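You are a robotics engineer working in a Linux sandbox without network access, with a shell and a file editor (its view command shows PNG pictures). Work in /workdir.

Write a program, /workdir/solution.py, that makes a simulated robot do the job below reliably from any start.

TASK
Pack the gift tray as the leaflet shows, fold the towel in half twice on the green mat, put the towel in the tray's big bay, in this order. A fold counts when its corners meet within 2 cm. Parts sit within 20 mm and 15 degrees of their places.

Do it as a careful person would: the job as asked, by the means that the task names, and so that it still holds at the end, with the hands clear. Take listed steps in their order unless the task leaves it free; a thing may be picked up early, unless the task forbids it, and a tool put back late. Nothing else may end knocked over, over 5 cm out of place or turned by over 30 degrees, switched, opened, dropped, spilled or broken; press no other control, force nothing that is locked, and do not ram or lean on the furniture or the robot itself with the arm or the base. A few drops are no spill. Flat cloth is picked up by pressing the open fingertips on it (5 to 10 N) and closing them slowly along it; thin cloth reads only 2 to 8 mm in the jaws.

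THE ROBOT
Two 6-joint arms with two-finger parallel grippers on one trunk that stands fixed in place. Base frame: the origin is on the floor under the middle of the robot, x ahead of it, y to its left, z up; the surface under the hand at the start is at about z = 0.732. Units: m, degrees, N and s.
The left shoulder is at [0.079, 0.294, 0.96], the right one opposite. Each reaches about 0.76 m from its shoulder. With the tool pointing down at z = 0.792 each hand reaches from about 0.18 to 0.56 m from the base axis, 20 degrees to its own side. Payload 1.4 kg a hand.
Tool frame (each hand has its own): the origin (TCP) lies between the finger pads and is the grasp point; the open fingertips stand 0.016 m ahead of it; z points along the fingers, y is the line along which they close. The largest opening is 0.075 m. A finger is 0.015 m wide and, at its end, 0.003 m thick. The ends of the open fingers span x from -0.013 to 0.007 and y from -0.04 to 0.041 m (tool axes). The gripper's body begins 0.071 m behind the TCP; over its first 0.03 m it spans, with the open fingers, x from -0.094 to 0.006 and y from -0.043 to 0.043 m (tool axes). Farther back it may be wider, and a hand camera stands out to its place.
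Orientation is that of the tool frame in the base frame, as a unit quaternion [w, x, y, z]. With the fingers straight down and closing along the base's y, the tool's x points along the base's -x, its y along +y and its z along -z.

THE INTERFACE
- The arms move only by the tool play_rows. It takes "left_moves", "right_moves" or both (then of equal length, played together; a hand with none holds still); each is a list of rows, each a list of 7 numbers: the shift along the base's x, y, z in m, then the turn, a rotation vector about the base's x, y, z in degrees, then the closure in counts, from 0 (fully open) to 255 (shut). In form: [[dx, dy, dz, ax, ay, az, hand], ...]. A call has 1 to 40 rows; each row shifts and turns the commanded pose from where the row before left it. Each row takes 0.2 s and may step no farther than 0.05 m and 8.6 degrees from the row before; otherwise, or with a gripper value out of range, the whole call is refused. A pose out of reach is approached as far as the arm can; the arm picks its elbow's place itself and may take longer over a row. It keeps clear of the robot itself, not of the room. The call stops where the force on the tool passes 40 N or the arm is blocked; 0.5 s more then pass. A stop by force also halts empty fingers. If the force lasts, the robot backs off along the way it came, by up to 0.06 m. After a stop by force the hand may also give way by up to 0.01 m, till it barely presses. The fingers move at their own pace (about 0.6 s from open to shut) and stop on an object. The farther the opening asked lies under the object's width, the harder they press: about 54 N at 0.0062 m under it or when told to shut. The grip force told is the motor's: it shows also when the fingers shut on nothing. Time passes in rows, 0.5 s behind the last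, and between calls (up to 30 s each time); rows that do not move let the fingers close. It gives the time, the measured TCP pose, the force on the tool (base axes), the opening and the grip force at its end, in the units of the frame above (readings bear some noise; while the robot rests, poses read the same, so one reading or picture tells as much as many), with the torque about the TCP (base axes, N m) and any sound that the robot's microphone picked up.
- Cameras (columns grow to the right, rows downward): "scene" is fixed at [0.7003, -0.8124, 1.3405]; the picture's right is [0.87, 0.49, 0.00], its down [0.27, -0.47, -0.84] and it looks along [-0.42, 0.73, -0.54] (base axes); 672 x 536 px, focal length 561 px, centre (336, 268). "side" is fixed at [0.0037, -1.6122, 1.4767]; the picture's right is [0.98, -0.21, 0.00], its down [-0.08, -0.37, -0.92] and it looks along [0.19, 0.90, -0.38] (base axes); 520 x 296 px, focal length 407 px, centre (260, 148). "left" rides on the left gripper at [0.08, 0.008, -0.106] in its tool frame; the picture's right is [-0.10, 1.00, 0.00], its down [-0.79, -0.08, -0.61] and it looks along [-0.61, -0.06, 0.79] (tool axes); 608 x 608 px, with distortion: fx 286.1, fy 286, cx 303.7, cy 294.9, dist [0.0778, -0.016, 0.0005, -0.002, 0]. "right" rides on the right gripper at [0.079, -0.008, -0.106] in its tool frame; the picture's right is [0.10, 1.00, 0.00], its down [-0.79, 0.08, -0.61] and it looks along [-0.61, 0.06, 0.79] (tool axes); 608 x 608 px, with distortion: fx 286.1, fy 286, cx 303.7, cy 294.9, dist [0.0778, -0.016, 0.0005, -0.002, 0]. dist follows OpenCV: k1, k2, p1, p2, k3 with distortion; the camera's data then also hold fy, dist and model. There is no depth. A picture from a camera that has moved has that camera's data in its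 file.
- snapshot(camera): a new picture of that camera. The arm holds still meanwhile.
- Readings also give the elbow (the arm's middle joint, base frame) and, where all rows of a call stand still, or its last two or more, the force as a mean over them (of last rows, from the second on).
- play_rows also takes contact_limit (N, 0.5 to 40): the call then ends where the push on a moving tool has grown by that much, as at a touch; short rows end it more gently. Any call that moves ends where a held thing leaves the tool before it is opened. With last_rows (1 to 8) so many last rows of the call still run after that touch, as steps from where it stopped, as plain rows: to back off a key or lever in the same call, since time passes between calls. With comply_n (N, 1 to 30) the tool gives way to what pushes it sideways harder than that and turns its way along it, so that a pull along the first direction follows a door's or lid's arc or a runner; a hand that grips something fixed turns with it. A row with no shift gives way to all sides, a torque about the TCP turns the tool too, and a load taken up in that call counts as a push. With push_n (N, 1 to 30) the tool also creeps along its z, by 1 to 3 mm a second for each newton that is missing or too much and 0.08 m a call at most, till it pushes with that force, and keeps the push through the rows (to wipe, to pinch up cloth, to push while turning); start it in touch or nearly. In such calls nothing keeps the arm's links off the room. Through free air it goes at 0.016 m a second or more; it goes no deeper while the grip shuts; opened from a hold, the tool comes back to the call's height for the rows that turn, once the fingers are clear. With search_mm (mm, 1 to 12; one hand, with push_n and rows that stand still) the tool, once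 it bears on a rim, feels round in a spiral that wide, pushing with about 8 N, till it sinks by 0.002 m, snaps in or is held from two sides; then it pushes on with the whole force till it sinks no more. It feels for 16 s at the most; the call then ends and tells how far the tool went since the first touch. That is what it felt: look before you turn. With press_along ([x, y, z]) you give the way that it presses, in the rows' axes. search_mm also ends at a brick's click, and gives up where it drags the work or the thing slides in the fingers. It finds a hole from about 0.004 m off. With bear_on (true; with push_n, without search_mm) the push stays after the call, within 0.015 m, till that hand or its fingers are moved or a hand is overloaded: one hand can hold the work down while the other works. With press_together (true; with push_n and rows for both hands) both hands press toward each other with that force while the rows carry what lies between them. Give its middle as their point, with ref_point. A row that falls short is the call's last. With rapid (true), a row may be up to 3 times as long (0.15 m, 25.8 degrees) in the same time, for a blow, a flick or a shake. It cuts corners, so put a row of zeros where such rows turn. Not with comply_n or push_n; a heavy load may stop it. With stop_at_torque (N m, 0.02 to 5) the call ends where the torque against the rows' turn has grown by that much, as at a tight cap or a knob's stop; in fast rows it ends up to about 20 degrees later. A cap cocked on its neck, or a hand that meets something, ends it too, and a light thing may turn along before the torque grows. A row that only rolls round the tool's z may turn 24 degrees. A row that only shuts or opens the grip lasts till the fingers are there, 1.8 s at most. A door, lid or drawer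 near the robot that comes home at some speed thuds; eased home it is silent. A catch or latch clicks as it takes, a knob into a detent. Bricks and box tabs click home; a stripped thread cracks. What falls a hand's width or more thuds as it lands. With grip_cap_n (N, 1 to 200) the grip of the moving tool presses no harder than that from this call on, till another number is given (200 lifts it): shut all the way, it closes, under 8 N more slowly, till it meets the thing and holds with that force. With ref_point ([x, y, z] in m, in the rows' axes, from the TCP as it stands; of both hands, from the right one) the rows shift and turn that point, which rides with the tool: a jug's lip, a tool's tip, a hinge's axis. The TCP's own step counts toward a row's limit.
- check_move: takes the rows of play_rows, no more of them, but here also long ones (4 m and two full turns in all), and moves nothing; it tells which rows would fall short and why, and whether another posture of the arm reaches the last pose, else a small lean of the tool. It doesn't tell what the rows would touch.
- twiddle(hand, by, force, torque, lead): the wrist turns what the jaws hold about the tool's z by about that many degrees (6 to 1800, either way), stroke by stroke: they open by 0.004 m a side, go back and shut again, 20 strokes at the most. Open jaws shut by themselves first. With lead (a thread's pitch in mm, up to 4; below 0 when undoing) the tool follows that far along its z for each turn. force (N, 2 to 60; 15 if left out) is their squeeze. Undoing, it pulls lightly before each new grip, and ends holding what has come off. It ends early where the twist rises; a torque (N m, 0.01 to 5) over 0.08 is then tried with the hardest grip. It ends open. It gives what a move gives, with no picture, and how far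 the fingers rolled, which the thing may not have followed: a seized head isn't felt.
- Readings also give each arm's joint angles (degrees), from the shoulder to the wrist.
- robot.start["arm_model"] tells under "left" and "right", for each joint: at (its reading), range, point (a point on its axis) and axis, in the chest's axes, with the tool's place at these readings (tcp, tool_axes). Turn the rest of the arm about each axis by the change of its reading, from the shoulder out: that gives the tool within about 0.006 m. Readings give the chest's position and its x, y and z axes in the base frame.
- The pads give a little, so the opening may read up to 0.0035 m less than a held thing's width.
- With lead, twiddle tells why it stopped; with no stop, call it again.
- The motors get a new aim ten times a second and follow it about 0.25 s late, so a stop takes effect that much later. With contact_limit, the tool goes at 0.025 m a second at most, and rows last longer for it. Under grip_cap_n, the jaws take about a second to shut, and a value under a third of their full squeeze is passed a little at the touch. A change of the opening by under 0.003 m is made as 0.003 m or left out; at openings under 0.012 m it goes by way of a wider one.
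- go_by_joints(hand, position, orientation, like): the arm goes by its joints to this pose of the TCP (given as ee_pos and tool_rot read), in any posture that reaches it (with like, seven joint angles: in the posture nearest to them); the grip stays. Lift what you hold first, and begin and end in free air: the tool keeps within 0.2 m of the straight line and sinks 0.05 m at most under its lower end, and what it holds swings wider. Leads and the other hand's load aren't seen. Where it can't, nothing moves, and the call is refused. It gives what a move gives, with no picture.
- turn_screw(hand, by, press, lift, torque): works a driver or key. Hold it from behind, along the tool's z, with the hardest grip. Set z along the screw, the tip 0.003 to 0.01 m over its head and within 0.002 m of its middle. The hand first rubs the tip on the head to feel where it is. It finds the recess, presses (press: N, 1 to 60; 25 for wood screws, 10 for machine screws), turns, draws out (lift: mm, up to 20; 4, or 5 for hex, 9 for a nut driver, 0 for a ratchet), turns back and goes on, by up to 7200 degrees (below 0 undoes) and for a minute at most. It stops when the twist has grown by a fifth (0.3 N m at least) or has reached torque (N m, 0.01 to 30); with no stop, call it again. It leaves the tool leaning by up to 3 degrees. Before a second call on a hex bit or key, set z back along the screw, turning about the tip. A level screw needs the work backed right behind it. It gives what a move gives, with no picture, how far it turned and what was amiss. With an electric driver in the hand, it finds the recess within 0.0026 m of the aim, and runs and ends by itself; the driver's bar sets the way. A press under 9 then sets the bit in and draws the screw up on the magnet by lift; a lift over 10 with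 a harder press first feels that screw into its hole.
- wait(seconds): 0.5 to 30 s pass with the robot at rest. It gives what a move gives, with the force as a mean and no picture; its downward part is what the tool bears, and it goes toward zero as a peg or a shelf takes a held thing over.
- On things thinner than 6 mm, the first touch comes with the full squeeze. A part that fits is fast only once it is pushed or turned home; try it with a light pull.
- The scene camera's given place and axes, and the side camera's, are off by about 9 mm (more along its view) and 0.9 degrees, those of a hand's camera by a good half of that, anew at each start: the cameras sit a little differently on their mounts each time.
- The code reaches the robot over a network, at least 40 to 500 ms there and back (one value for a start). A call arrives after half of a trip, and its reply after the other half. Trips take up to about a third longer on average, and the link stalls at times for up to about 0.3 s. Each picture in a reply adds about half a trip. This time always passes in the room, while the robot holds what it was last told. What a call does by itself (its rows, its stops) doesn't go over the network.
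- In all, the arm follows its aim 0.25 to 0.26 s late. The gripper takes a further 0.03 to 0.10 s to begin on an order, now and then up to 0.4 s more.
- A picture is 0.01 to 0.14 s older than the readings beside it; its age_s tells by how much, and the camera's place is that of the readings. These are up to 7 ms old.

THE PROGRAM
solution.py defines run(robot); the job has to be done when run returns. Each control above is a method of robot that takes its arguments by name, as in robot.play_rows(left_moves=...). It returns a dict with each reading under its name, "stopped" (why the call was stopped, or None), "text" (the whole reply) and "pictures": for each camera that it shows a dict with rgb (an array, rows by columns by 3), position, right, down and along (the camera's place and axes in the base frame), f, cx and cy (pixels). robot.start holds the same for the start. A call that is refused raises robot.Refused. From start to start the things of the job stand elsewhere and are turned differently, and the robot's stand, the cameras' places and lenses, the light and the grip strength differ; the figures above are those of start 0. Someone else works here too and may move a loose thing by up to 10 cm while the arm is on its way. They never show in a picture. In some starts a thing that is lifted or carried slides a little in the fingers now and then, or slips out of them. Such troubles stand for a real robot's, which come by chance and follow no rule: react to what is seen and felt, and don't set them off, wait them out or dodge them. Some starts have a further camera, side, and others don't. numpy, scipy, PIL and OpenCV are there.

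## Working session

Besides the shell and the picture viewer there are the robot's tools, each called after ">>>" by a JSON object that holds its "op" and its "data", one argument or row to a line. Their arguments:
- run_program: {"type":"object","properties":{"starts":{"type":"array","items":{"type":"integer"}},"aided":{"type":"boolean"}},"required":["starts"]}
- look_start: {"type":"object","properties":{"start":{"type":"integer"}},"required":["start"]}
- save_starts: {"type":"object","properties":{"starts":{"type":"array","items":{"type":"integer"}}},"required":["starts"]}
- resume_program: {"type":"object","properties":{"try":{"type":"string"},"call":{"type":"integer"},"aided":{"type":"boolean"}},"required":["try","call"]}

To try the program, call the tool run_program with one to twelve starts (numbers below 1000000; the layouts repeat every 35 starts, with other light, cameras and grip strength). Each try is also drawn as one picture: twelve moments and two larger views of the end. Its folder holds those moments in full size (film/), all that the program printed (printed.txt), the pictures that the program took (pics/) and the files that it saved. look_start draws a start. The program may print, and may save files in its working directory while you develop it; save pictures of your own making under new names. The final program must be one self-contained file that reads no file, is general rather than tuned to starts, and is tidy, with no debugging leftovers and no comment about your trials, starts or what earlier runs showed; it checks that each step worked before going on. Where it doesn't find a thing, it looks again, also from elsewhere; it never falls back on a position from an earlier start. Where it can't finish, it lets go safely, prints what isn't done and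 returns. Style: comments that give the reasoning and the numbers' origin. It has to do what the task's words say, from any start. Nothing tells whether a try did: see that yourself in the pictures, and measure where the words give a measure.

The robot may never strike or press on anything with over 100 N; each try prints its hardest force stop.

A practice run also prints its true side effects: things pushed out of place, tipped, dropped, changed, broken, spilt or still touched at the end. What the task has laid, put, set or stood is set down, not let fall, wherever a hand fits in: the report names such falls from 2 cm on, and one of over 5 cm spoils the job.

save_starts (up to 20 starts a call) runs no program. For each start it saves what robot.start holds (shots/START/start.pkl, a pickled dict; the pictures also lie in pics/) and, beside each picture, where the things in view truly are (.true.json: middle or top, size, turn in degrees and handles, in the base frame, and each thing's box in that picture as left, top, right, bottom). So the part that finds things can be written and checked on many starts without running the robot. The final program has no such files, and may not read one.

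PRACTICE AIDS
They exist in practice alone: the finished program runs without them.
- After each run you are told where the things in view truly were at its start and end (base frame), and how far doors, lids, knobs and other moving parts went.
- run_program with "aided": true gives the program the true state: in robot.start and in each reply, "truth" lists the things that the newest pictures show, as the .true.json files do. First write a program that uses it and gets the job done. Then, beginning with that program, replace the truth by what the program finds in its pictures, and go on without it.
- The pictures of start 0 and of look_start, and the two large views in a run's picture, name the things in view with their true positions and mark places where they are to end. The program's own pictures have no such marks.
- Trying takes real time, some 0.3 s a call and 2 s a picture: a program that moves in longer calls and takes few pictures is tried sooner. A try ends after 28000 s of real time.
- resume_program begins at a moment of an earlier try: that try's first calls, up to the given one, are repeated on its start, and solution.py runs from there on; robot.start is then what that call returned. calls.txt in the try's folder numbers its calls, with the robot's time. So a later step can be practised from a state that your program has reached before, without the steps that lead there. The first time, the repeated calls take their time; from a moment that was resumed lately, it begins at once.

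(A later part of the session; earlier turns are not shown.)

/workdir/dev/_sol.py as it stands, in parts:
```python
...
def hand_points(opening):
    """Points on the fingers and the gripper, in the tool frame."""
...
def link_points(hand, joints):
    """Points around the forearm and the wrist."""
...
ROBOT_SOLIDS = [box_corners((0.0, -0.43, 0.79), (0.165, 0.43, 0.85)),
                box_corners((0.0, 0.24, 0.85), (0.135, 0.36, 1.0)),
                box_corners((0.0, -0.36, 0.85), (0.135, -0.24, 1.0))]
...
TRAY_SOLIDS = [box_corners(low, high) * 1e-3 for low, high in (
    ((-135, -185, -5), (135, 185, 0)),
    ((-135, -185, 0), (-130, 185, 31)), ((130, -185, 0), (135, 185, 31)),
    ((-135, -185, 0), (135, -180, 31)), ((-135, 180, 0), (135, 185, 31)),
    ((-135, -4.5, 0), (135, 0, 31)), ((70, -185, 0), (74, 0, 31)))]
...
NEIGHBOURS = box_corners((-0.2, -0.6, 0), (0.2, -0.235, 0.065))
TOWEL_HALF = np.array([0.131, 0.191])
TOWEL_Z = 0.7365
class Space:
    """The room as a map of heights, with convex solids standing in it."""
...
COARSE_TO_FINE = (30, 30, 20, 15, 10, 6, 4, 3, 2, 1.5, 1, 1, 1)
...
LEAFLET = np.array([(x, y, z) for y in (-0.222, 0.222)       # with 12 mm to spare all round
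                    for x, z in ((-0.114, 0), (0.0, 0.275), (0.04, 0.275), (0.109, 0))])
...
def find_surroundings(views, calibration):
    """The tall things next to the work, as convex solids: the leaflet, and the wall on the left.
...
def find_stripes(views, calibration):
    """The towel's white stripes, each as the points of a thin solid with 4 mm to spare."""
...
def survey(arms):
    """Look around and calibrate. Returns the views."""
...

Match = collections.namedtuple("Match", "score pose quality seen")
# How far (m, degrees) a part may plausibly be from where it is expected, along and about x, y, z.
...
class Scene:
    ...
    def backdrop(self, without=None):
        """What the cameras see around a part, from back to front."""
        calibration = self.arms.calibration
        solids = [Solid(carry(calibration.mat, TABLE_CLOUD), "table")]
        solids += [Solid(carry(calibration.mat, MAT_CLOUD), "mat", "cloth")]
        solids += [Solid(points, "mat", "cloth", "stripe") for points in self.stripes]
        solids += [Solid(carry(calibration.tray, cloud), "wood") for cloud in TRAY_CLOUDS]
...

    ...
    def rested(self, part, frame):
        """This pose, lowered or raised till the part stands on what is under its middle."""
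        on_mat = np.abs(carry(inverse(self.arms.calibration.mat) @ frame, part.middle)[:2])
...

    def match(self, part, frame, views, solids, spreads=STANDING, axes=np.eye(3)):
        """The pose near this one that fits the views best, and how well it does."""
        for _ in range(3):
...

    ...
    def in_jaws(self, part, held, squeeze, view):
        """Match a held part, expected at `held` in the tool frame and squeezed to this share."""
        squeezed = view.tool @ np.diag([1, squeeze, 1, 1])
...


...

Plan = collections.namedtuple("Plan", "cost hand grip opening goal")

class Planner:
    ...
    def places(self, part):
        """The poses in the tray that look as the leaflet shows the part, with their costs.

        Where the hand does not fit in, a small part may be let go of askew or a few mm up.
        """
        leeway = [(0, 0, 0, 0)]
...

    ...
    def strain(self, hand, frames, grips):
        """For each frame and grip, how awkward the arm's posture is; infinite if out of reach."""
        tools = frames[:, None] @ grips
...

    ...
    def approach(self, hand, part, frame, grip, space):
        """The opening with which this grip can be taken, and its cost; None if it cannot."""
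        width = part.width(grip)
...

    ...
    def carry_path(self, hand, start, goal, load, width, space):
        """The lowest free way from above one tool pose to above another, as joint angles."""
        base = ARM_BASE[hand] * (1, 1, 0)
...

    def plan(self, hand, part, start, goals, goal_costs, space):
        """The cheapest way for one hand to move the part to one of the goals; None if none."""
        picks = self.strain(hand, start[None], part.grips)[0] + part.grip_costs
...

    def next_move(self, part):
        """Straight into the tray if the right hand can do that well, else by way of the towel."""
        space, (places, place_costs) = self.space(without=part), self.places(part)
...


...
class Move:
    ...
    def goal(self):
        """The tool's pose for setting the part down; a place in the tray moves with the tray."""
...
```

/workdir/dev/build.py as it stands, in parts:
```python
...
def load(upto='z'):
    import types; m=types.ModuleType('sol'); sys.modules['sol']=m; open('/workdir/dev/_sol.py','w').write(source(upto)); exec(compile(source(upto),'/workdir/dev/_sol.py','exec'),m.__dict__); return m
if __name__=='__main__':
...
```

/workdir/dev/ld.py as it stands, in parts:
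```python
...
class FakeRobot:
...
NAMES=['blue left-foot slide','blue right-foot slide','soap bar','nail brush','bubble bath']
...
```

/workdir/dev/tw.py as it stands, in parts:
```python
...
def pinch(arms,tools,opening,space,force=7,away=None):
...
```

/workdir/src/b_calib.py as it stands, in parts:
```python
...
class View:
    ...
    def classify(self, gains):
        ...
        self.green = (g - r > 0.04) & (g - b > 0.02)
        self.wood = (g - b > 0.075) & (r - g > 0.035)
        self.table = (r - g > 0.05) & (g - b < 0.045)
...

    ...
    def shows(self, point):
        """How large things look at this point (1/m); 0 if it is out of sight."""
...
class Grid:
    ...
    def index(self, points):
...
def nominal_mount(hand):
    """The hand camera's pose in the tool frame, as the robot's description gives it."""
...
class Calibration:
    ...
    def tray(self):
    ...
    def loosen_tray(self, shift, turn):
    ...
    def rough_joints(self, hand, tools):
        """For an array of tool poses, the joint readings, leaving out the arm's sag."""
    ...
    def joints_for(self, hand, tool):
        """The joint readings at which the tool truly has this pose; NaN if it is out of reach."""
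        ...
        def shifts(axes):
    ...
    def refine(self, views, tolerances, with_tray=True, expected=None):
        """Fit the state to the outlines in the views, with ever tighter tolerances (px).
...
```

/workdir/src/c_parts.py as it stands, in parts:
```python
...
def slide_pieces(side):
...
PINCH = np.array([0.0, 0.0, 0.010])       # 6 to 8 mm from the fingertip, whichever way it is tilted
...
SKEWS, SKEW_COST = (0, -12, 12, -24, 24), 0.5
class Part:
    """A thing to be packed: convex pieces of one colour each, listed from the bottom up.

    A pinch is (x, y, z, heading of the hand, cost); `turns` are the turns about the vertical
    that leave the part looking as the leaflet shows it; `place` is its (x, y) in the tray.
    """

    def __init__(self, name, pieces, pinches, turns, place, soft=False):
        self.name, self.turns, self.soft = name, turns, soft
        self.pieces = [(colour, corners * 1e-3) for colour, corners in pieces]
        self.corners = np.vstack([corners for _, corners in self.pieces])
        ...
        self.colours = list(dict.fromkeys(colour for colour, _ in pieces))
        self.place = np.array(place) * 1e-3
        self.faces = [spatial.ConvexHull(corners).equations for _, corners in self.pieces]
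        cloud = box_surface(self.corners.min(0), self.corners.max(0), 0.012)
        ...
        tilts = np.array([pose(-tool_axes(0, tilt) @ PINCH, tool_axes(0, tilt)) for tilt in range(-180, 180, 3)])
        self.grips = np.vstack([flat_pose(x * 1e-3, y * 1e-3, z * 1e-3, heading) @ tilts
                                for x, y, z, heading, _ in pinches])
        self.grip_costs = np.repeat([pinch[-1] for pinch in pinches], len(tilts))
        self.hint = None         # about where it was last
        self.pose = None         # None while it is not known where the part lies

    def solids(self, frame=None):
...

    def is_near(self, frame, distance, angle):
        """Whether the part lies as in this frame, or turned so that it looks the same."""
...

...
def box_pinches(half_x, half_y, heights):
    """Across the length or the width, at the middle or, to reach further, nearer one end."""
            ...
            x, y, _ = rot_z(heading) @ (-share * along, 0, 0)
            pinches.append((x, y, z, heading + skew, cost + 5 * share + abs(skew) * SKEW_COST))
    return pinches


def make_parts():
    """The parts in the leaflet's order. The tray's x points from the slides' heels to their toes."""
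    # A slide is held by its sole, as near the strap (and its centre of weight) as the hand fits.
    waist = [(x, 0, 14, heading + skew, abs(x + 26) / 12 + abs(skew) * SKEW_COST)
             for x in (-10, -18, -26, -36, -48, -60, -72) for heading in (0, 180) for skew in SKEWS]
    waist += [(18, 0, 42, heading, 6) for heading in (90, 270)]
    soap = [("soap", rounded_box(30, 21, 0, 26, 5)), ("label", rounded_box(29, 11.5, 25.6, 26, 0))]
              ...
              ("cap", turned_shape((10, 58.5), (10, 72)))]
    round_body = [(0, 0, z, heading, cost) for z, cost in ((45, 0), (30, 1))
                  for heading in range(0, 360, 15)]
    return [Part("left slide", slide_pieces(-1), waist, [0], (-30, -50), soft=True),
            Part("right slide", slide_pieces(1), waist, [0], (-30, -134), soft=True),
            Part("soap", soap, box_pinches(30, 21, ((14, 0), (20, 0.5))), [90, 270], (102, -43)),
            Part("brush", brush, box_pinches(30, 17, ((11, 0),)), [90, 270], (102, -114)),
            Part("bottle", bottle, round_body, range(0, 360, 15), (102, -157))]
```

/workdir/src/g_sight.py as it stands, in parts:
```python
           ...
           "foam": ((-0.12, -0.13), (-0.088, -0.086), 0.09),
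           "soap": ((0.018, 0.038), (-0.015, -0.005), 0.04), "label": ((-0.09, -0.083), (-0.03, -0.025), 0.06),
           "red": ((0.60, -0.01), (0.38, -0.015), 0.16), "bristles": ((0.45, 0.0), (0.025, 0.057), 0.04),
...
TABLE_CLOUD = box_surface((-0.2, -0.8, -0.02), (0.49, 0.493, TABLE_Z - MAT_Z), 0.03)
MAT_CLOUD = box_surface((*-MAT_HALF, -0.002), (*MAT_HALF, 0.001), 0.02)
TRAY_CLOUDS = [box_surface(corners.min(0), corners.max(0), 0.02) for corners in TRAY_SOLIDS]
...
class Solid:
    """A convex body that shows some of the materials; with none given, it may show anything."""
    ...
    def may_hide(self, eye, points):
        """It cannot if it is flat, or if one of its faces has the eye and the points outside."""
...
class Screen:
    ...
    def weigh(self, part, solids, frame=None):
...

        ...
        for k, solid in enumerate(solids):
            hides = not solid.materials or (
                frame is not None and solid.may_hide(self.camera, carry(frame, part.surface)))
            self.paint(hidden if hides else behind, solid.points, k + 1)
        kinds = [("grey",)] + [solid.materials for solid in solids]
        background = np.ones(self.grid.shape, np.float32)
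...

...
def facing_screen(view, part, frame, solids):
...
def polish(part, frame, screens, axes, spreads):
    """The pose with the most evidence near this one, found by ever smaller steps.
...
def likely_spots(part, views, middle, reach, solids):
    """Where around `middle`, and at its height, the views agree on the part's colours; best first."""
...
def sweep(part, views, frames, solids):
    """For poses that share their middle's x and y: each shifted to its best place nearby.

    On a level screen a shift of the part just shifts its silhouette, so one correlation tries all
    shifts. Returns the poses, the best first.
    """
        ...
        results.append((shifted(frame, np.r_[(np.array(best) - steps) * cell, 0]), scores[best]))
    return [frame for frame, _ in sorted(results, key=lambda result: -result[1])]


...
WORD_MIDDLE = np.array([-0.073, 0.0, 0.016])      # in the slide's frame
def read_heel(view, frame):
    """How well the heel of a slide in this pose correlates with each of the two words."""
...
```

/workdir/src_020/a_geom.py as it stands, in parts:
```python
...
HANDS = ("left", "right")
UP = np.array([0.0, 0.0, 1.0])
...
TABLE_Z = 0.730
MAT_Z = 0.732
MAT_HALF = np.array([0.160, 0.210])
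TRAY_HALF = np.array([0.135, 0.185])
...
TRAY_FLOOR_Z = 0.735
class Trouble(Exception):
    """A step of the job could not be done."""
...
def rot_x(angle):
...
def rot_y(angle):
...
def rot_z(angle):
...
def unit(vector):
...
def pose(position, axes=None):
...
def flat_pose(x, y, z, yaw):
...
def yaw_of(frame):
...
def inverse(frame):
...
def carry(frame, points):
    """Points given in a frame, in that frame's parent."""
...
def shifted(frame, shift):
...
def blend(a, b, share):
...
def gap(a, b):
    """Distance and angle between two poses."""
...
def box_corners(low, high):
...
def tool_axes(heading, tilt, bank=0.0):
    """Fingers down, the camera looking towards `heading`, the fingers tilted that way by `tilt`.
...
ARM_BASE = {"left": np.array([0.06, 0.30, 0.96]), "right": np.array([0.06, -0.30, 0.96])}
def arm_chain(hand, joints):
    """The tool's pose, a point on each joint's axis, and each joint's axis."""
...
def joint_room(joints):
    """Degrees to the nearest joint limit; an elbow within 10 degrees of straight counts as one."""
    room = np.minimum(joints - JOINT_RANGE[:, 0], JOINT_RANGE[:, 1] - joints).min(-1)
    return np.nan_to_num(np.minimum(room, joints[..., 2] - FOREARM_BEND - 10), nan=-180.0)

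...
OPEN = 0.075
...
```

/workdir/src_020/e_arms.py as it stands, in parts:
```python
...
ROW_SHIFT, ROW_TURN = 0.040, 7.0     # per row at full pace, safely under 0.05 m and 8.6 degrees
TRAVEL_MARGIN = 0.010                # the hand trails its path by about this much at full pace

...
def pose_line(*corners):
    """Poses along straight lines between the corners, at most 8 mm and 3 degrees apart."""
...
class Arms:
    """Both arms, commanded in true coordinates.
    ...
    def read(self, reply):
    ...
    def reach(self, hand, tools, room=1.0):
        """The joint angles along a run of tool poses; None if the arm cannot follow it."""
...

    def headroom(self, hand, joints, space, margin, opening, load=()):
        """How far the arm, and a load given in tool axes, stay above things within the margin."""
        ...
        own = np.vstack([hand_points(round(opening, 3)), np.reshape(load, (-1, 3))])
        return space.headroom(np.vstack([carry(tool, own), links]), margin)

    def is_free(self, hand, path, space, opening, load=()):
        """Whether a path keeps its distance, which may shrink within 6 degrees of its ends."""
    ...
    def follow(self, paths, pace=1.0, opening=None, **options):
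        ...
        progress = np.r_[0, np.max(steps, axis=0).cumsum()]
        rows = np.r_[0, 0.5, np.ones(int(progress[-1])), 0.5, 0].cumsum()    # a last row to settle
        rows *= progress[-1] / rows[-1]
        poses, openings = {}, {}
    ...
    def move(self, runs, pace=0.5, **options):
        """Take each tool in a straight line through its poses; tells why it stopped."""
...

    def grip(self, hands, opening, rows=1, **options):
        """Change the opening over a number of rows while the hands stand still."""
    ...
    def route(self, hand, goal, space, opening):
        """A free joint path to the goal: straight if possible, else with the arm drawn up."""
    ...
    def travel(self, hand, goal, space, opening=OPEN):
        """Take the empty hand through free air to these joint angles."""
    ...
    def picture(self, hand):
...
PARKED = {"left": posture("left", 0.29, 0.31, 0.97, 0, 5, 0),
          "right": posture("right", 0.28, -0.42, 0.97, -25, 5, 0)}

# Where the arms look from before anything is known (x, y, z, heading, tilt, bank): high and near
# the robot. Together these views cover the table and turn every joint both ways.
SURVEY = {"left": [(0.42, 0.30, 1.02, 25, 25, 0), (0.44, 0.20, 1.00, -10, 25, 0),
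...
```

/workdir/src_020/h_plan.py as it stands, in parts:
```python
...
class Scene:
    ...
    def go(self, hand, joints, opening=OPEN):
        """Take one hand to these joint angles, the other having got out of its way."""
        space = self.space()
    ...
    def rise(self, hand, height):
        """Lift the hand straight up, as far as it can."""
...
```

```bash
cd /workdir; python3 - <<'E'
def sub(f,*pairs):
    s=open(f).read()
    for a,b in zip(pairs[::2],pairs[1::2]):
        assert s.count(a)==1,(f,a,s.count(a)); s=s.replace(a,b)
    open(f,'w').write(s)
open('dev/sub.py','w').write('''def sub(f,*pairs):
    f='/workdir/'+f; s=open(f).read()
    for a,b in zip(pairs[::2],pairs[1::2]):
        assert s.count(a)==1,(f,a,s.count(a)); s=s.replace(a,b)
    open(f,'w').write(s)
''')
sub('src/a_geom.py','''"""Degrees to the nearest joint limit; an elbow within 10 degrees of straight counts as one."""''','''"""Degrees to the nearest joint limit.

    An elbow within 16 degrees of straight counts as one: there the arm swings and misreads forces.
    """''','FOREARM_BEND - 10)','FOREARM_BEND - 16)')
sub('src/b_calib.py','self.wood = (g - b > 0.075) & (r - g > 0.035)','self.wood = (g - b > 0.075) & (r - g > 0.035) & (g - b < 0.14 + 0.6 * (r - g))')
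sub('src/g_sight.py','"soap": ((0.018, 0.038), (-0.015, -0.005), 0.04), "label": ((-0.09, -0.083), (-0.03, -0.025), 0.06)','"soap": ((0.03, 0.058), (-0.015, -0.005), 0.04), "label": ((-0.09, -0.083), (0.005, 0.02), 0.06)',
'''            hides = not solid.materials or (
                frame is not None and solid.may_hide(self.camera, carry(frame, part.surface)))
''','''            hides = (not solid.materials if frame is None
                     else solid.may_hide(self.camera, carry(frame, part.surface)))
''','''[solid.materials for solid in solids]''','''[solid.materials or ("grey",) for solid in solids]''')
sub('src/c_parts.py','''    A pinch is (x, y, z, heading of the hand, cost); `turns` are the turns about the vertical
    that leave the part looking as the leaflet shows it; `place` is its (x, y) in the tray.
    """

    def __init__(self, name, pieces, pinches, turns, place, soft=False):
        self.name, self.turns, self.soft = name, turns, soft
''','''    A pinch is (x, y, z, heading of the hand, skew, cost). `turns` are the turns about the vertical
    that leave the part looking as the leaflet shows it, `topples` the ways it may fall over.
    `place` is its x and y in the tray, and how far along y from there the fingers fit in best.
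    """

    def __init__(self, name, pieces, pinches, turns, topples, place):
        self.name, self.turns, self.topples = name, turns, topples
''','''        self.place = np.array(place) * 1e-3
''','''        self.soft = "foam" in self.colours
        self.place, self.aim = np.array([place[:2], (place[0], place[1] + place[2])]) * 1e-3
''','''        self.grips = np.vstack([flat_pose(x * 1e-3, y * 1e-3, z * 1e-3, heading) @ tilts
                                for x, y, z, heading, _ in pinches])
        self.grip_costs = np.repeat([pinch[-1] for pinch in pinches], len(tilts))
        self.hint = None         # about where it was last
        self.pose = None         # None while it is not known where the part lies
''','''        self.grips = np.vstack([flat_pose(x * 1e-3, y * 1e-3, z * 1e-3, heading + skew) @ tilts
                                for x, y, z, heading, skew, _ in pinches])
        self.grip_costs = np.repeat([cost + abs(skew) * SKEW_COST for *_, skew, cost in pinches], len(tilts))
        # For each grip, the one that it ends as once the jaws have turned the part square.
        square = [pinches.index((*pinch[:4], 0, pinch[5])) for pinch in pinches]
        self.holds = (np.array(square)[:, None] * len(tilts) + np.arange(len(tilts))).ravel()
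        self.pose = None         # None while it is not known where the part lies
        self.hint = None         # then, about where it was last
        self.false_alarms = 0    # how often it was missed in a picture and found in its old place
''','''            pinches.append((x, y, z, heading + skew, cost + 5 * share + abs(skew) * SKEW_COST))''','''            pinches.append((x, y, z, heading, skew, cost + 5 * share))''',
'''    waist = [(x, 0, 14, heading + skew, abs(x + 26) / 12 + abs(skew) * SKEW_COST)
''','''    waist = [(x, 0, 14, heading, skew, abs(x + 26) / 12)
''','(18, 0, 42, heading, 6)','(18, 0, 42, heading, 0, 6)','[(0, 0, z, heading, cost) for','[(0, 0, z, heading, 0, cost) for',
'''    return [Part("left slide", slide_pieces(-1), waist, [0], (-30, -50), soft=True),
            Part("right slide", slide_pieces(1), waist, [0], (-30, -134), soft=True),
            Part("soap", soap, box_pinches(30, 21, ((14, 0), (20, 0.5))), [90, 270], (102, -43)),
            Part("brush", brush, box_pinches(30, 17, ((11, 0),)), [90, 270], (102, -114)),
            Part("bottle", bottle, round_body, range(0, 360, 15), (102, -157))]''',
'''    slide_topples, box_topples = [rot_x(90), rot_x(-90), rot_x(180)], [rot_x(90), rot_y(90), rot_x(180)]
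    return [Part("left slide", slide_pieces(-1), waist, [0], slide_topples, (-30, -52, 2)),
            Part("right slide", slide_pieces(1), waist, [0], slide_topples, (-30, -138, 4)),
            Part("soap", soap, box_pinches(30, 21, ((14, 0), (20, 0.5))), [90, 270], box_topples, (102, -41, -2)),
            Part("brush", brush, box_pinches(30, 17, ((11, 0),)), [90, 270], box_topples, (102, -108, -6)),
            Part("bottle", bottle, round_body, range(0, 360, 15), [rot_y(90)], (102, -161, 4))]''',
'''    def is_near(self, frame, distance, angle):''','''    def lose(self):
        self.pose, self.hint = None, carry(self.pose, self.middle)

    def is_near(self, frame, distance, angle):''')
sub('src/e_arms.py','''        rows = np.r_[0, 0.5, np.ones(int(progress[-1])), 0.5, 0].cumsum()    # a last row to settle
''','''        # A row at the end lets the arm come to rest; stretched out, it swings for a second more.
        stretched = min(path[-1, 2] for path in paths.values()) < STRETCHED_ELBOW
        rows = np.r_[0, 0.5, np.ones(int(progress[-1])), 0.5, np.zeros(6 if stretched else 1)].cumsum()
''','''TRAVEL_MARGIN = 0.010 ''','''STRETCHED_ELBOW = 50.0
TRAVEL_MARGIN = 0.010 ''',
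'''        return space.headroom(np.vstack([carry(tool, own), links]), margin)
''','''        points = np.vstack([carry(tool, own), links])
        low, high = OTHER_ARM[hand]
        return -1.0 if ((points > low) & (points < high)).all(1).any() else space.headroom(points, margin)
''','''    def headroom(self, hand, joints,''','''    def above(self, hand, tool, height):
        """The pose that much higher, drawn in a little if the arm is at full stretch; else None."""
        inward = unit((ARM_BASE[hand] - tool[:3, 3]) * (1, 1, 0))
        poses = (shifted(tool, height * UP + pull * inward) for pull in np.arange(0, 0.005 + height / 3, 0.003))
        return next((lifted for lifted in poses if self.reach(hand, [lifted]) is not None), None)

    def headroom(self, hand, joints,''',
'''    def grip(self, hands,''','''    def rise(self, hand, height, pace=0.3):
        """Lift the hand, as far as it can be; tells why it stopped."""
        tools = [self.above(hand, self.tool(hand), step) for step in np.linspace(0, height, 7)[1:]]
        tools = [tool for tool in tools if tool is not None]
        return self.move({hand: tools}, pace) if tools else None

    def grip(self, hands,''',
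'''
# Where the arms look from before''','''

def parking_box(hand):
    """The corners of a box around the parked hand and its wrist, with 2 cm to spare."""
    points = np.vstack([carry(arm_chain(hand, PARKED[hand])[0], hand_points(OPEN)), link_points(hand, PARKED[hand])])
    return points.min(0) - 0.02, points.max(0) + 0.02


OTHER_ARM = {"left": parking_box("right"), "right": parking_box("left")}

# Where the arms look from before''')
E
cat > src/h_scene.py <<'E'


# ---------------------------------------------------------------------------------------------
# Keeping track of the parts
# ---------------------------------------------------------------------------------------------

Match = collections.namedtuple("Match", "score pose quality seen")
# How far (m, degrees) a part may plausibly be from where it is expected, along and about x, y, z.
STANDING = (0.02, 0.02, 0, 0, 0, 20)
LEANING = (0.02, 0.02, 0.01, 15, 15, 20)
IN_JAWS = (0.008, 0.001, 0.008, 1.5, 8, 1.5)      # in tool axes: it slides and turns between the pads
GOOD_MATCH = 0.2         # mean evidence under a silhouette: about 0.3 to 1 on the part, under 0 beside it
SAFE_Z = 0.835           # with the TCP this high, the fingertips clear the tallest part
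SIGHT_LINE = rot_y(-15)[:, 2]       # in tool axes: from the camera, well clear of the fingertips


class Scene:
    """Where things are, and how to look at them."""

    def __init__(self, arms):
        self.arms = arms
        self.parts = make_parts()
        self.surroundings, self.stripes = [], []

    def fixtures(self):
        calibration = self.arms.calibration
        solids = [carry(calibration.tray, corners) for corners in TRAY_SOLIDS]
        solids.append(carry(calibration.mat, box_corners((*-MAT_HALF, -0.002), (*MAT_HALF, 0))))
        solids.append(carry(calibration.mat, box_corners((*-TOWEL_HALF, 0), (*TOWEL_HALF, TOWEL_Z - MAT_Z))))
        return solids

    def others(self, part):
        return [other for other in self.parts if other is not part and other.pose is not None]

    def space(self, without=None):
        parts = [corners for part in self.others(without) for corners in part.solids()]
        return Space(self.fixtures() + parts + self.surroundings + ROBOT_SOLIDS)

    def backdrop(self, without=None):
        """What the cameras see around a part, from back to front."""
        calibration = self.arms.calibration
        solids = [Solid(carry(calibration.mat, TABLE_CLOUD), "table")]
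        solids += [Solid(carry(calibration.mat, MAT_CLOUD), "mat", "cloth")]
        solids += [Solid(points, "mat", "cloth", "stripe") for points in self.stripes]
        solids += [Solid(carry(calibration.tray, cloud), "wood") for cloud in TRAY_CLOUDS]
        solids += [Solid(corners) for corners in self.surroundings[:1]]      # the leaflet shows the parts too
        for part in self.others(without):
            solids += [Solid(corners, colour) for corners, (colour, _) in zip(part.solids(), part.pieces)]
        return solids

    def in_tray(self, frame):
        return (np.abs(carry(inverse(self.arms.calibration.tray), frame[:3, 3])[:2]) < TRAY_HALF).all()

    def is_packed(self, part):
        """Within 13 mm and 10 degrees of its place: the task's 20 and 15, less the eyes' error."""
        place = self.arms.calibration.tray @ flat_pose(*part.place, 0, part.turns[0])
        return (part.pose is not None and part.is_near(place, 0.013, 10)
                and abs(part.pose[2, 3] - TRAY_FLOOR_Z) < 0.006)

    def rested(self, part, frame):
        """This pose, lowered or raised till the part stands on what is under its middle."""
        on_mat = np.abs(carry(inverse(self.arms.calibration.mat) @ frame, part.middle)[:2])
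        ground = (TRAY_FLOOR_Z if self.in_tray(frame) else TOWEL_Z if (on_mat < TOWEL_HALF).all()
                  else MAT_Z if (on_mat < MAT_HALF).all() else TABLE_Z)
        return shifted(frame, (ground - carry(frame, part.corners)[:, 2].min()) * UP)

    # ---- Taking pictures

    def go(self, hand, joints, opening=OPEN):
        """Take one hand to these joint angles, the other having got out of its way."""
        space = self.space()
        for other in HANDS:
            if other != hand:
                self.arms.travel(other, PARKED[other], space)
        self.arms.travel(hand, joints, space, opening)

    def look(self, hand):
        """A picture. It refines the calibration and shows whether the tray has been pushed."""
        calibration = self.arms.calibration
        view, before = self.arms.picture(hand), calibration.tray
        packed = [part for part in self.others(None) if self.in_tray(part.pose)]
        for shift, turn, tolerances in ((1, 0.2, (3, 2, 1, 1)), (30, 5, COARSE_TO_FINE)):
            calibration.loosen_tray(shift, turn)
            misses = calibration.refine([view], tolerances)[1]
            if len(misses) < 100 or np.median(misses) < 2.5:
                break
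        for part in packed:
            part.pose = calibration.tray @ inverse(before) @ part.pose
        return view

    def look_at(self, target, distance=0.24, unlike=None):
        """A picture of a point from well above it; if possible from another side than a given view."""
        arms, space, options = self.arms, self.space(), []
        for hand, heading, tilt in itertools.product(HANDS, range(0, 360, 20), (-15, 0, 15, 30)):
            axes = tool_axes(heading, tilt)
            ray = axes @ SIGHT_LINE
            tool = pose(target - distance * ray - axes @ nominal_mount(hand)[:3, 3], axes)
            joints = arms.calibration.rough_joints(hand, tool)
            if joint_room(joints) > 4 and tool[2, 3] > SAFE_Z:
                cost = 20 / joint_room(joints) + (joints[5] / 70) ** 2 + ((tilt - 5) / 25) ** 2
                cost += np.abs(joints - arms.joints[hand]).max() / 100
                if unlike is not None:
                    cost -= 8 * min(np.linalg.norm(ray - unit(target - unlike.camera[:3, 3])), 0.8)
                options.append((cost, hand, joints, target - np.linspace(0.1, distance)[:, None] * ray))
        for _, hand, joints, sight in sorted(options, key=lambda option: option[0]):
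            if (space.headroom(sight, 0.0) > 0 and arms.headroom(hand, joints, space, 0.015, OPEN) > 0.015
                    and arms.route(hand, joints, space, OPEN) is not None):
                self.go(hand, joints)
                return self.look(hand)
        return None

    # ---- Finding parts in them

    def match(self, part, frame, views, solids, spreads=STANDING, axes=np.eye(3)):
        """The pose near this one that fits the views best, and how well it does."""
        for _ in range(3):
            screens = [facing_screen(view, part, frame, solids) for view in views]
            before, (frame, score) = frame, polish(part, frame, screens, axes, spreads)
            if gap(before, frame)[0] < 0.008:
                break
        areas = np.array([screen.areas(part, frame) for screen in screens]) + 1e-9
        return Match(score, frame, score / areas[:, 0].sum(), (areas[:, 0] / areas[:, 1]).max())

    def in_jaws(self, part, held, squeeze, view):
        """Match a held part, expected at `held` in the tool frame and squeezed to this share."""
        squeezed = view.tool @ np.diag([1, squeeze, 1, 1]) @ held
        match = self.match(part, squeezed, [view], self.backdrop(part), IN_JAWS, view.tool[:3, :3])
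        return match._replace(pose=inverse(view.tool) @ match.pose @ np.linalg.inv(squeezed) @ view.tool @ held)

    def match_anyhow(self, part, views, spot, solids, attitudes):
        """The best match near a spot, with the part turned in any way about the vertical."""
        matches = []
        for attitude in attitudes:
            turns = [rot_z(yaw) @ attitude for yaw in range(0, 360, 10)]
            frames = [self.rested(part, pose(spot - turn @ part.middle, turn)) for turn in turns]
            best = sweep(part, views, frames, solids)
            matches.append(self.match(part, self.rested(part, best), views, solids))
        # Fallen over is the less likely, so it has to fit better by a twentieth.
        return max(matches, key=lambda match: match.score * (1.05 if match.pose[2, 2] > 0.9 else 1))

    def find(self, part, views, around, reach, attitudes=(np.eye(3),)):
        """The best match within reach of a point; None if there is no good one."""
        solids, matches = self.backdrop(part), []
        middle = np.r_[around[:2], TABLE_Z + part.middle[2]]
        for spot in likely_spots(part, views, middle, reach, solids)[:3]:
            near = [view for view in sorted(views, key=lambda view: -view.shows(spot))[:4] if view.shows(spot)]
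            if near:
                matches.append(self.match_anyhow(part, near, spot, solids, attitudes))
        matches = [match for match in matches if match.quality > GOOD_MATCH and match.seen > 0.4]
        return max(matches, key=lambda match: match.quality, default=None)

    def examine(self, part, spot):
        """Look at a spot from two sides; tells whether the part is there, however it lies."""
        first = self.look_at(spot)
        views = [view for view in (first, first and self.look_at(spot, unlike=first)) if view]
        flat = views and self.find(part, views, spot, 0.04, [np.eye(3)] + part.topples)
        if not flat:
            return False
        leaning = self.match(part, flat.pose, views, self.backdrop(part), LEANING)
        raised = carry(leaning.pose, part.middle)[2] - carry(flat.pose, part.middle)[2]
        leans = raised > 0.004 and leaning.score > 1.03 * flat.score
        part.pose = leaning.pose if leans else flat.pose
        return True

    def search(self, part):
        """Look for a part in more and more places, beginning where it was last."""
        calibration = self.arms.calibration
        spots = [carry(calibration.mat, (x, y, 0.015))
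                 for y in (0.41, 0.27, 0.08, -0.12, -0.33, -0.52) for x in (-0.08, 0.08, 0.24 if y > 0.2 else 0)]
        if part.hint is not None:
            spots.sort(key=lambda spot: np.linalg.norm(spot - part.hint))
            spots.insert(0, np.r_[part.hint[:2], spots[0][2]])
        for spot in spots:
            view = self.look_at(spot, 0.28)
            match = view and self.find(part, [view], spot, 0.16, [np.eye(3)] + part.topples)
            if match and self.examine(part, carry(match.pose, part.middle)):
                if part.hint is not None and np.linalg.norm(carry(part.pose, part.middle) - part.hint) < 0.01:
                    part.false_alarms += 1
                return
        raise Trouble(f"the {part.name} was not found")

    def recheck(self, part, view):
        """Update a part from a close view. Tells whether it and its neighbours are still there."""
        match = self.match(part, part.pose, [view], self.backdrop(part))
        if match.quality < GOOD_MATCH or gap(part.pose, match.pose)[0] > 0.015:
            part.lose()
            return False
        part.pose = match.pose
        for other in self.others(part):
            middle = carry(other.pose, other.middle)
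            if other.false_alarms < 2 and view.shows(middle) > 3 and gap(other.pose, part.pose)[0] < 0.2:
                match = self.match(other, other.pose, [view], self.backdrop(other))
                if match.seen > 0.6 and (match.quality < GOOD_MATCH or gap(other.pose, match.pose)[0] > 0.015):
                    other.lose()
                    return False
        return True

    def tell_slides_apart(self, views):
        """Read LEFT and RIGHT on the heels, from nearer if need be, and name the slides by that."""
        slides, lead = self.parts[:2], 0.0
        for attempt in range(3):
            for slide, sign in zip(slides, (1, -1)):
                heel = carry(slide.pose, WORD_MIDDLE)
                if attempt:
                    views = [self.look_at(heel, 0.2, views[-1] if attempt > 1 else None) or views[-1]]
                # A word that is there correlates by 0.45 to 0.9, anything else by 0.33 at most.
                scores = [read_heel(view, slide.pose) for view in views if view.shows(heel)]
                lead += sum(sign * (left - right) for left, right in scores if max(left, right) > 0.45)
            if abs(lead) > 0.4:
                break
        if abs(lead) < 0.2:
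            raise Trouble("the left slide cannot be told from the right one")
        if lead < 0:
            slides[0].pose, slides[1].pose = slides[1].pose, slides[0].pose

    def explore(self):
        """Calibrate, and find everything. The parts are expected to the left of the mat."""
        views = survey(self.arms)
        calibration = self.arms.calibration
        self.surroundings = find_surroundings(views, calibration)
        self.stripes = find_stripes(views, calibration)
        for part in sorted(self.parts, key=lambda part: -part.radius):      # large ones hide small ones
            match = self.find(part, views, carry(calibration.mat, (0.08, 0.28, 0)), 0.28)
            if match and match.quality > 0.55:
                part.pose = match.pose
            else:
                part.hint = match and carry(match.pose, part.middle)
                self.search(part)
        self.tell_slides_apart(views)
E
python3 - <<'E'
import sys; sys.path.insert(0,'/workdir/dev'); from sub import sub
sub('src/g_sight.py','''    shifts. Returns the poses, the best first.''','''    shifts. Returns the best of them.''','''For poses that share their middle's x and y: each shifted to its best place nearby.''','''Shift each of some poses, which share their middle, to its best place nearby.''','''    return [frame for frame, _ in sorted(results, key=lambda result: -result[1])]''','''    return max(results, key=lambda result: result[1])[0]''')
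E
cat > src/i_plan.py <<'E'


# ---------------------------------------------------------------------------------------------
# Planning how a part is moved
# ---------------------------------------------------------------------------------------------

HOVER = 0.060            # above the grip: the fingers are clear and the camera has the part in view
RELEASE_SPARE = 0.004    # the jaws open this much wider than the part to let it go
# How much wider than the part the jaws open to take it, the margin kept to its neighbours, and
# what settling for less costs.
APPROACHES = ((0.020, 0.006, 0.0), (0.014, 0.003, 1.5), (0.009, 0.002, 4.0), (0.006, 0.0, 7.0))
CARRY_LIFTS = (0.025, 0.045, 0.075, 0.095, 0.12)     # lowest first: what slips should not fall far
RELAY_COST = 3.0

Plan = collections.namedtuple("Plan", "cost hand grip opening goal")


class Planner:
    """The ways in which the arms can move one part, with everything else as it lies now."""

    def __init__(self, scene, part):
        self.scene, self.arms, self.part = scene, scene.arms, part
        self.space = scene.space(without=part)

    def places(self):
        """The poses in the tray that look as the leaflet shows the part, with their costs.

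        Where the hand does not fit in, a small part may be let go of askew or a few mm up.
        """
        part, leeway = self.part, [(0, 0, 0, 0)]
        if len(part.turns) == 2:
            leeway += [(x, z, yaw, 3 + 0.5 * (z + abs(yaw)) - 0.2 * x)
                       for x, z, yaw in itertools.product((0, -3), (0, 3, 7), (0, -5, 5))]
        frames = [self.arms.calibration.tray @ flat_pose(*part.aim + (x * 1e-3, 0), z * 1e-3, turn + yaw)
                  for x, z, yaw, _ in leeway for turn in part.turns]
        return np.array(frames), np.repeat([cost for *_, cost in leeway], len(part.turns)).astype(float)

    def relays(self, attitudes=(np.eye(3),)):
        """Free poses on the towel where one hand can leave the part for the other, with their costs."""
        part, mat = self.part, self.arms.calibration.mat
        frames, costs = [], []
        for attitude, x, y, yaw in itertools.product(attitudes, np.arange(-0.09, 0.1, 0.03),
                                                     np.arange(-0.15, 0.16, 0.05), range(0, 360, 20)):
            frame = pose((x, y, 0), rot_z(yaw) @ attitude)
            if (np.abs(carry(frame, part.surface)[:, :2]) < TOWEL_HALF - 0.012).all():
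                frame = self.scene.rested(part, mat @ frame)
                if self.space.headroom(carry(frame, part.surface), 0.015) > -0.001:
                    frames.append(frame)
                    costs.append(5 * math.hypot(x, y))
        return np.reshape(frames, (-1, 4, 4)), np.array(costs)

    def strain(self, hand, frames, grips):
        """For each frame and grip, how awkward the arm's posture is; infinite if out of reach."""
        tools = frames[:, None] @ grips
        joints = self.arms.calibration.rough_joints(hand, tools)
        room = joint_room(joints)
        tilt = np.degrees(np.arcsin(np.clip(-tools[..., 2, 0], -1, 1)))
        cost = (((tilt - 18) / 20) ** 2 + (joints[..., 5] / 70) ** 2 + (tools[..., 2, 1] / 0.15) ** 2
                + 20 / np.maximum(room, 1))
        return np.where((room > 2) & (tools[..., 2, 2] < -0.4), cost, np.inf)

    def fits(self, hand, tool, opening, margin=0.0):
        """Whether the arm can come down to this pose, the jaws this far open."""
        joints = self.arms.calibration.joints_for(hand, tool)
        return (opening <= OPEN and joint_room(joints) > 1
                and self.arms.headroom(hand, joints, self.space, margin, opening) > 0.001
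                and self.arms.above(hand, tool, HOVER) is not None)

    def approach(self, hand, grip):
        """The opening with which this grip can be taken, and its cost; None if it cannot."""
        width = self.part.width(grip)
        for spare, margin, cost in APPROACHES if width < OPEN else ():
            opening = min(width + spare, OPEN)
            if self.fits(hand, self.part.pose @ self.part.grips[grip], opening, margin):
                return opening, cost + max(0.0, width - 0.061) * 500
        return None

    def carry_path(self, hand, start, goal, load, width):
        """The lowest free way from above one tool pose to above another, as joint angles."""
        base = ARM_BASE[hand] * (1, 1, 0)
        bearings = [math.degrees(math.atan2(tool[1, 3] - base[1], tool[0, 3] - base[0]))
                    for tool in (start, goal)]
        # The arm swings, and seen from it the tool goes in a line, bowed in or out if need be.
        # Swinging first takes the hand away from the wall; swinging last, from the leaflet.
        orders = (((0, 1), (0, 1)), ((0, 0.7), (0.35, 1)), ((0.35, 1), (0, 0.7)))
        for lift in CARRY_LIFTS:
            ends = [self.arms.above(hand, tool, lift) for tool in (start, goal)]
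            if ends[0] is None or ends[1] is None:
                break
            ends = [inverse(pose(base, rot_z(bearing))) @ tool for bearing, tool in zip(bearings, ends)]
            count = 6 + int(abs(bearings[1] - bearings[0]) / 2 + len(pose_line(*ends)) / 2)
            for bow, (swing, line) in itertools.product((0.0, -0.06, 0.06), orders):
                tools = [pose(base, rot_z(np.interp(share, swing, bearings)))
                         @ shifted(blend(*ends, np.interp(share, line, (0, 1))),
                                   (bow * math.sin(math.pi * share), 0, 0))
                         for share in np.linspace(0, 1, count)]
                if (joint_room(self.arms.calibration.rough_joints(hand, np.array(tools))) > 0).all():
                    path = self.arms.reach(hand, tools, room=-1.0)
                    if path is not None and self.arms.is_free(hand, path, self.space, width, load):
                        return path
        return None

    def way(self, hand, start, hold, width, goals, costs):
        """With the part in this hold, the cheapest goal that works out: its index and the path."""
        load = carry(inverse(hold), self.part.surface)
        rows = (row for row in np.argsort(costs)[:20]
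                if costs[row] < np.inf and self.fits(hand, goals[row] @ hold, width + RELEASE_SPARE))
        for row in itertools.islice(rows, 2):
            path = self.carry_path(hand, start, goals[row] @ hold, load, width)
            if path is not None:
                return row, path
        return None

    def plan(self, hand, goals, goal_costs):
        """The cheapest way for one hand to move the part to one of the goals; None if none."""
        part = self.part
        picks = self.strain(hand, part.pose[None], part.grips)[0] + part.grip_costs
        grips = np.flatnonzero(picks < picks.min() + 25)
        if not len(grips) or not len(goals):
            return None
        costs = picks[grips] + self.strain(hand, goals, part.grips[part.holds[grips]]) + goal_costs[:, None]
        best, tries = Plan(np.inf, hand, None, None, None), 0
        for column in np.argsort(costs.min(0)):
            grip, hold = grips[column], part.holds[grips[column]]
            if costs[:, column].min() >= best.cost or tries > 40:
                break
            approach = self.approach(hand, grip)
            if approach:
                totals = costs[:, column] + approach[1]
                tries += totals.min() < best.cost
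                way = self.way(hand, part.pose @ part.grips[grip], part.grips[hold], part.width(hold),
                               goals, np.where(totals < best.cost, totals, np.inf))
                if way:
                    best = Plan(totals[way[0]], hand, grip, approach[0], goals[way[0]])
        return best if best.cost < np.inf else None

    def plan_either(self, goals, costs):
        return min(filter(None, (self.plan(hand, goals, costs) for hand in HANDS)), default=None)

    def good_relays(self):
        """The relays, each with what it would cost the right hand to go on from there into the tray."""
        part, (places, place_costs) = self.part, self.places()
        square = np.flatnonzero(part.grip_costs < 4)
        endings = self.strain("right", places, part.grips[square]) + part.grip_costs[square] + place_costs[:, None]
        grips = {}
        for row, column in zip(*np.unravel_index(np.argsort(endings, axis=None), endings.shape)):
            if len(grips) == 24 or endings[row, column] > min(grips.values(), default=50) + 3:
                break
            grip = square[column]
            if self.fits("right", places[row] @ part.grips[grip], part.width(grip) + RELEASE_SPARE):
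                grips.setdefault(grip, endings[row, column])
        relays, costs = self.relays()
        onward = self.strain("right", relays, part.grips[list(grips)]) + list(grips.values())
        return relays, costs + RELAY_COST + onward.min(1, initial=60)

    def next_move(self):
        """Straight into the tray if the right hand can do that well, else by way of the towel."""
        direct = self.plan("right", *self.places())
        relays, costs = self.good_relays()
        useful = costs < min(direct.cost if direct else np.inf, costs.min(initial=60) + 6)
        plan = min(filter(None, (direct, self.plan_either(relays[useful], costs[useful]))), default=None)
        return plan or self.plan_either(relays, costs)
E
cat > dev/t_plan.py <<'E'
from ld import *
import json,glob,sys
def truth(s):
    T={}
    for k in (s,s+35):
        for f in glob.glob(f'../shots/{k}/pics/*.true.json'):
            for t in json.load(open(f))['things']: T[t['name']]=t
    return T
def setup(s):
    T=truth(s); arms=Arms(FakeRobot(pickle.load(open(f'../shots/{s}/start.pkl','rb')))); m=T['green mat']['top']; c=arms.calibration
    c.state[48:]=[m[0]*1e3,m[1]*1e3,0,m[0]*1e3,m[1]*1e3-425,0]; sc=Scene(arms)
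    L=T.get('leaflet',dict(centre=[m[0]+.33,m[1]-.15],yaw=-90))
    sc.surroundings=[carry(flat_pose(*L['centre'][:2],TABLE_Z,L['yaw']+90),LEAFLET),carry(c.mat,box_corners((-.6,.495,0),(.7,.9,1))),carry(c.tray,NEIGHBOURS)]
    for p,n in zip(sc.parts,NAMES): t=T[n]; p.pose=flat_pose(*t['centre'][:2],t['foot_top_z'][0],t['yaw']+(90 if 'slide' in n else 0))
    return sc
def desc(p,pl):
    g=p.grips[pl.grip]; tilt=np.degrees(np.arcsin(-(p.pose@g)[2,0])); pin=(g[:3,3]+g[:3,:3]@PINCH)*1e3
    return '%s c%.1f t%d h%d pin(%d,%d,%d) w%d o%d%s'%(pl.hand[0],pl.cost,tilt,round(np.degrees(np.arctan2(-g[0,1],g[1,1]))),*pin.round(),p.width(pl.grip)*1e3,pl.opening*1e3,' SKEW' if p.holds[pl.grip]!=pl.grip else '')
def why(sc,p):
    P=Planner(sc,p); st=P.strain('left',p.pose[None],p.grips)[0]; gs=np.flatnonzero(np.isfinite(st)); n=[]
    for sp in (Space([]),Space(sc.surroundings+ROBOT_SOLIDS),P.space): P.space=sp; n.append(sum(bool(P.approach('left',g)) for g in gs))
    return f'({p.pose[0,3]:.3f},{p.pose[1,3]:.3f},{yaw_of(p.pose):.0f}) r={np.linalg.norm(p.pose[:2,3]-ARM_BASE["left"][:2]):.3f} ik {len(gs)} table/walls/all {n}'
if __name__=='__main__':
  for s in map(int,sys.argv[1:]):
    sc=setup(s); t=time.time(); L=[]
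    for p in sc.parts:
        txt=p.name[:7]+':'; home=Planner(sc,p).places()[0][0]
        for k in range(3):
            pl=Planner(sc,p).next_move()
            if pl is None: txt+=' NONE!!! '+why(sc,p); break
            txt+=' '+desc(p,pl); p.pose=pl.goal
            if sc.in_tray(pl.goal):
                if np.linalg.norm(pl.goal[:3,3]-home[:3,3])>.001: txt+=' LEEWAY'+str(((pl.goal[:3,3]-home[:3,3])*1e3).round())+str(round(yaw_of(pl.goal)))
                break
            txt+=' ->(%.2f,%.2f,%d)'%(*pl.goal[:2,3],yaw_of(pl.goal))
        p.pose=home; L.append(txt)
        if p.name=='brush': p.pose=shifted(p.pose,(0,.007,0))
    print(s,'%.0fs'%(time.time()-t),'\n   '.join(L),flush=True)
E
cat > dev/allplan.sh <<'E'
(python3 t_plan.py $(seq 0 17) > /tmp/a.txt &  python3 t_plan.py $(seq 18 34) > /tmp/b.txt; wait); cat /tmp/a.txt /tmp/b.txt | awk '/^[0-9]/{s=$1} /NONE|LEEWAY|SKEW|h-*90 pin.18|c1[7-9]\.|c[2-9][0-9]\./{print s, $0}'
E
cd dev; time bash allplan.sh; grep -h '^[0-9]' /tmp/a.txt /tmp/b.txt | awk '{printf "%s ",$2}'
```

```text
1    soap: l c26.3 t51 h24 pin(-10,0,20) w53 o73 SKEW ->(0.40,-0.06,-59) r c1.4 t18 h90 pin(0,0,20) w60 o75
9    soap: l c22.3 t45 h-24 pin(0,0,14) w58 o75 SKEW ->(0.40,-0.01,-40) r c1.3 t18 h90 pin(0,0,20) w60 o75
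10 10 21s left sl: l c33.4 t-36 h-90 pin(18,0,42) w61 o75 ->(0.40,0.04,-40) r c3.9 t14 h0 pin(-26,0,14) w62 o75
13 13 6s left sl: l c14.3 t36 h-90 pin(18,0,42) w61 o75 ->(0.45,-0.01,40) r c1.7 t18 h0 pin(-36,0,14) w59 o75
14    soap: l c22.2 t45 h24 pin(0,0,14) w58 o75 SKEW ->(0.45,-0.01,-40) r c1.6 t18 h90 pin(0,0,20) w60 o75
21    soap: NONE!!! (0.756,0.206,-59) r=0.702 ik 66 table/walls/all [0, 0, 0]
23    soap: NONE!!! (0.765,0.276,59) r=0.705 ik 71 table/walls/all [0, 0, 0]
24    soap: l c26.7 t51 h168 pin(20,0,20) w46 o66 SKEW ->(0.43,0.04,140) r c1.3 t18 h-90 pin(0,0,20) w60 o75
31    brush: l c21.7 t45 h24 pin(0,0,11) w46 o66 SKEW ->(0.45,-0.01,-40) r c1.4 t24 h90 pin(0,0,11) w59 o75
34 34 9s left sl: l c18.4 t29 h-90 pin(18,0,42) w61 o75 ->(0.35,-0.01,40) r c2.0 t14 h0 pin(-36,0,14) w59 o75
9s 8s 8s 6s 7s 6s 7s 6s 10s 8s 21s 7s 6s 6s 5s 6s 5s 6s 8s 6s 7s 7s 6s 6s 6s 6s 6s 6s 7s 6s 6s 6s 7s 6s 9s 
real	2m17.626s
user	3m49.437s
sys	0m15.804s
```

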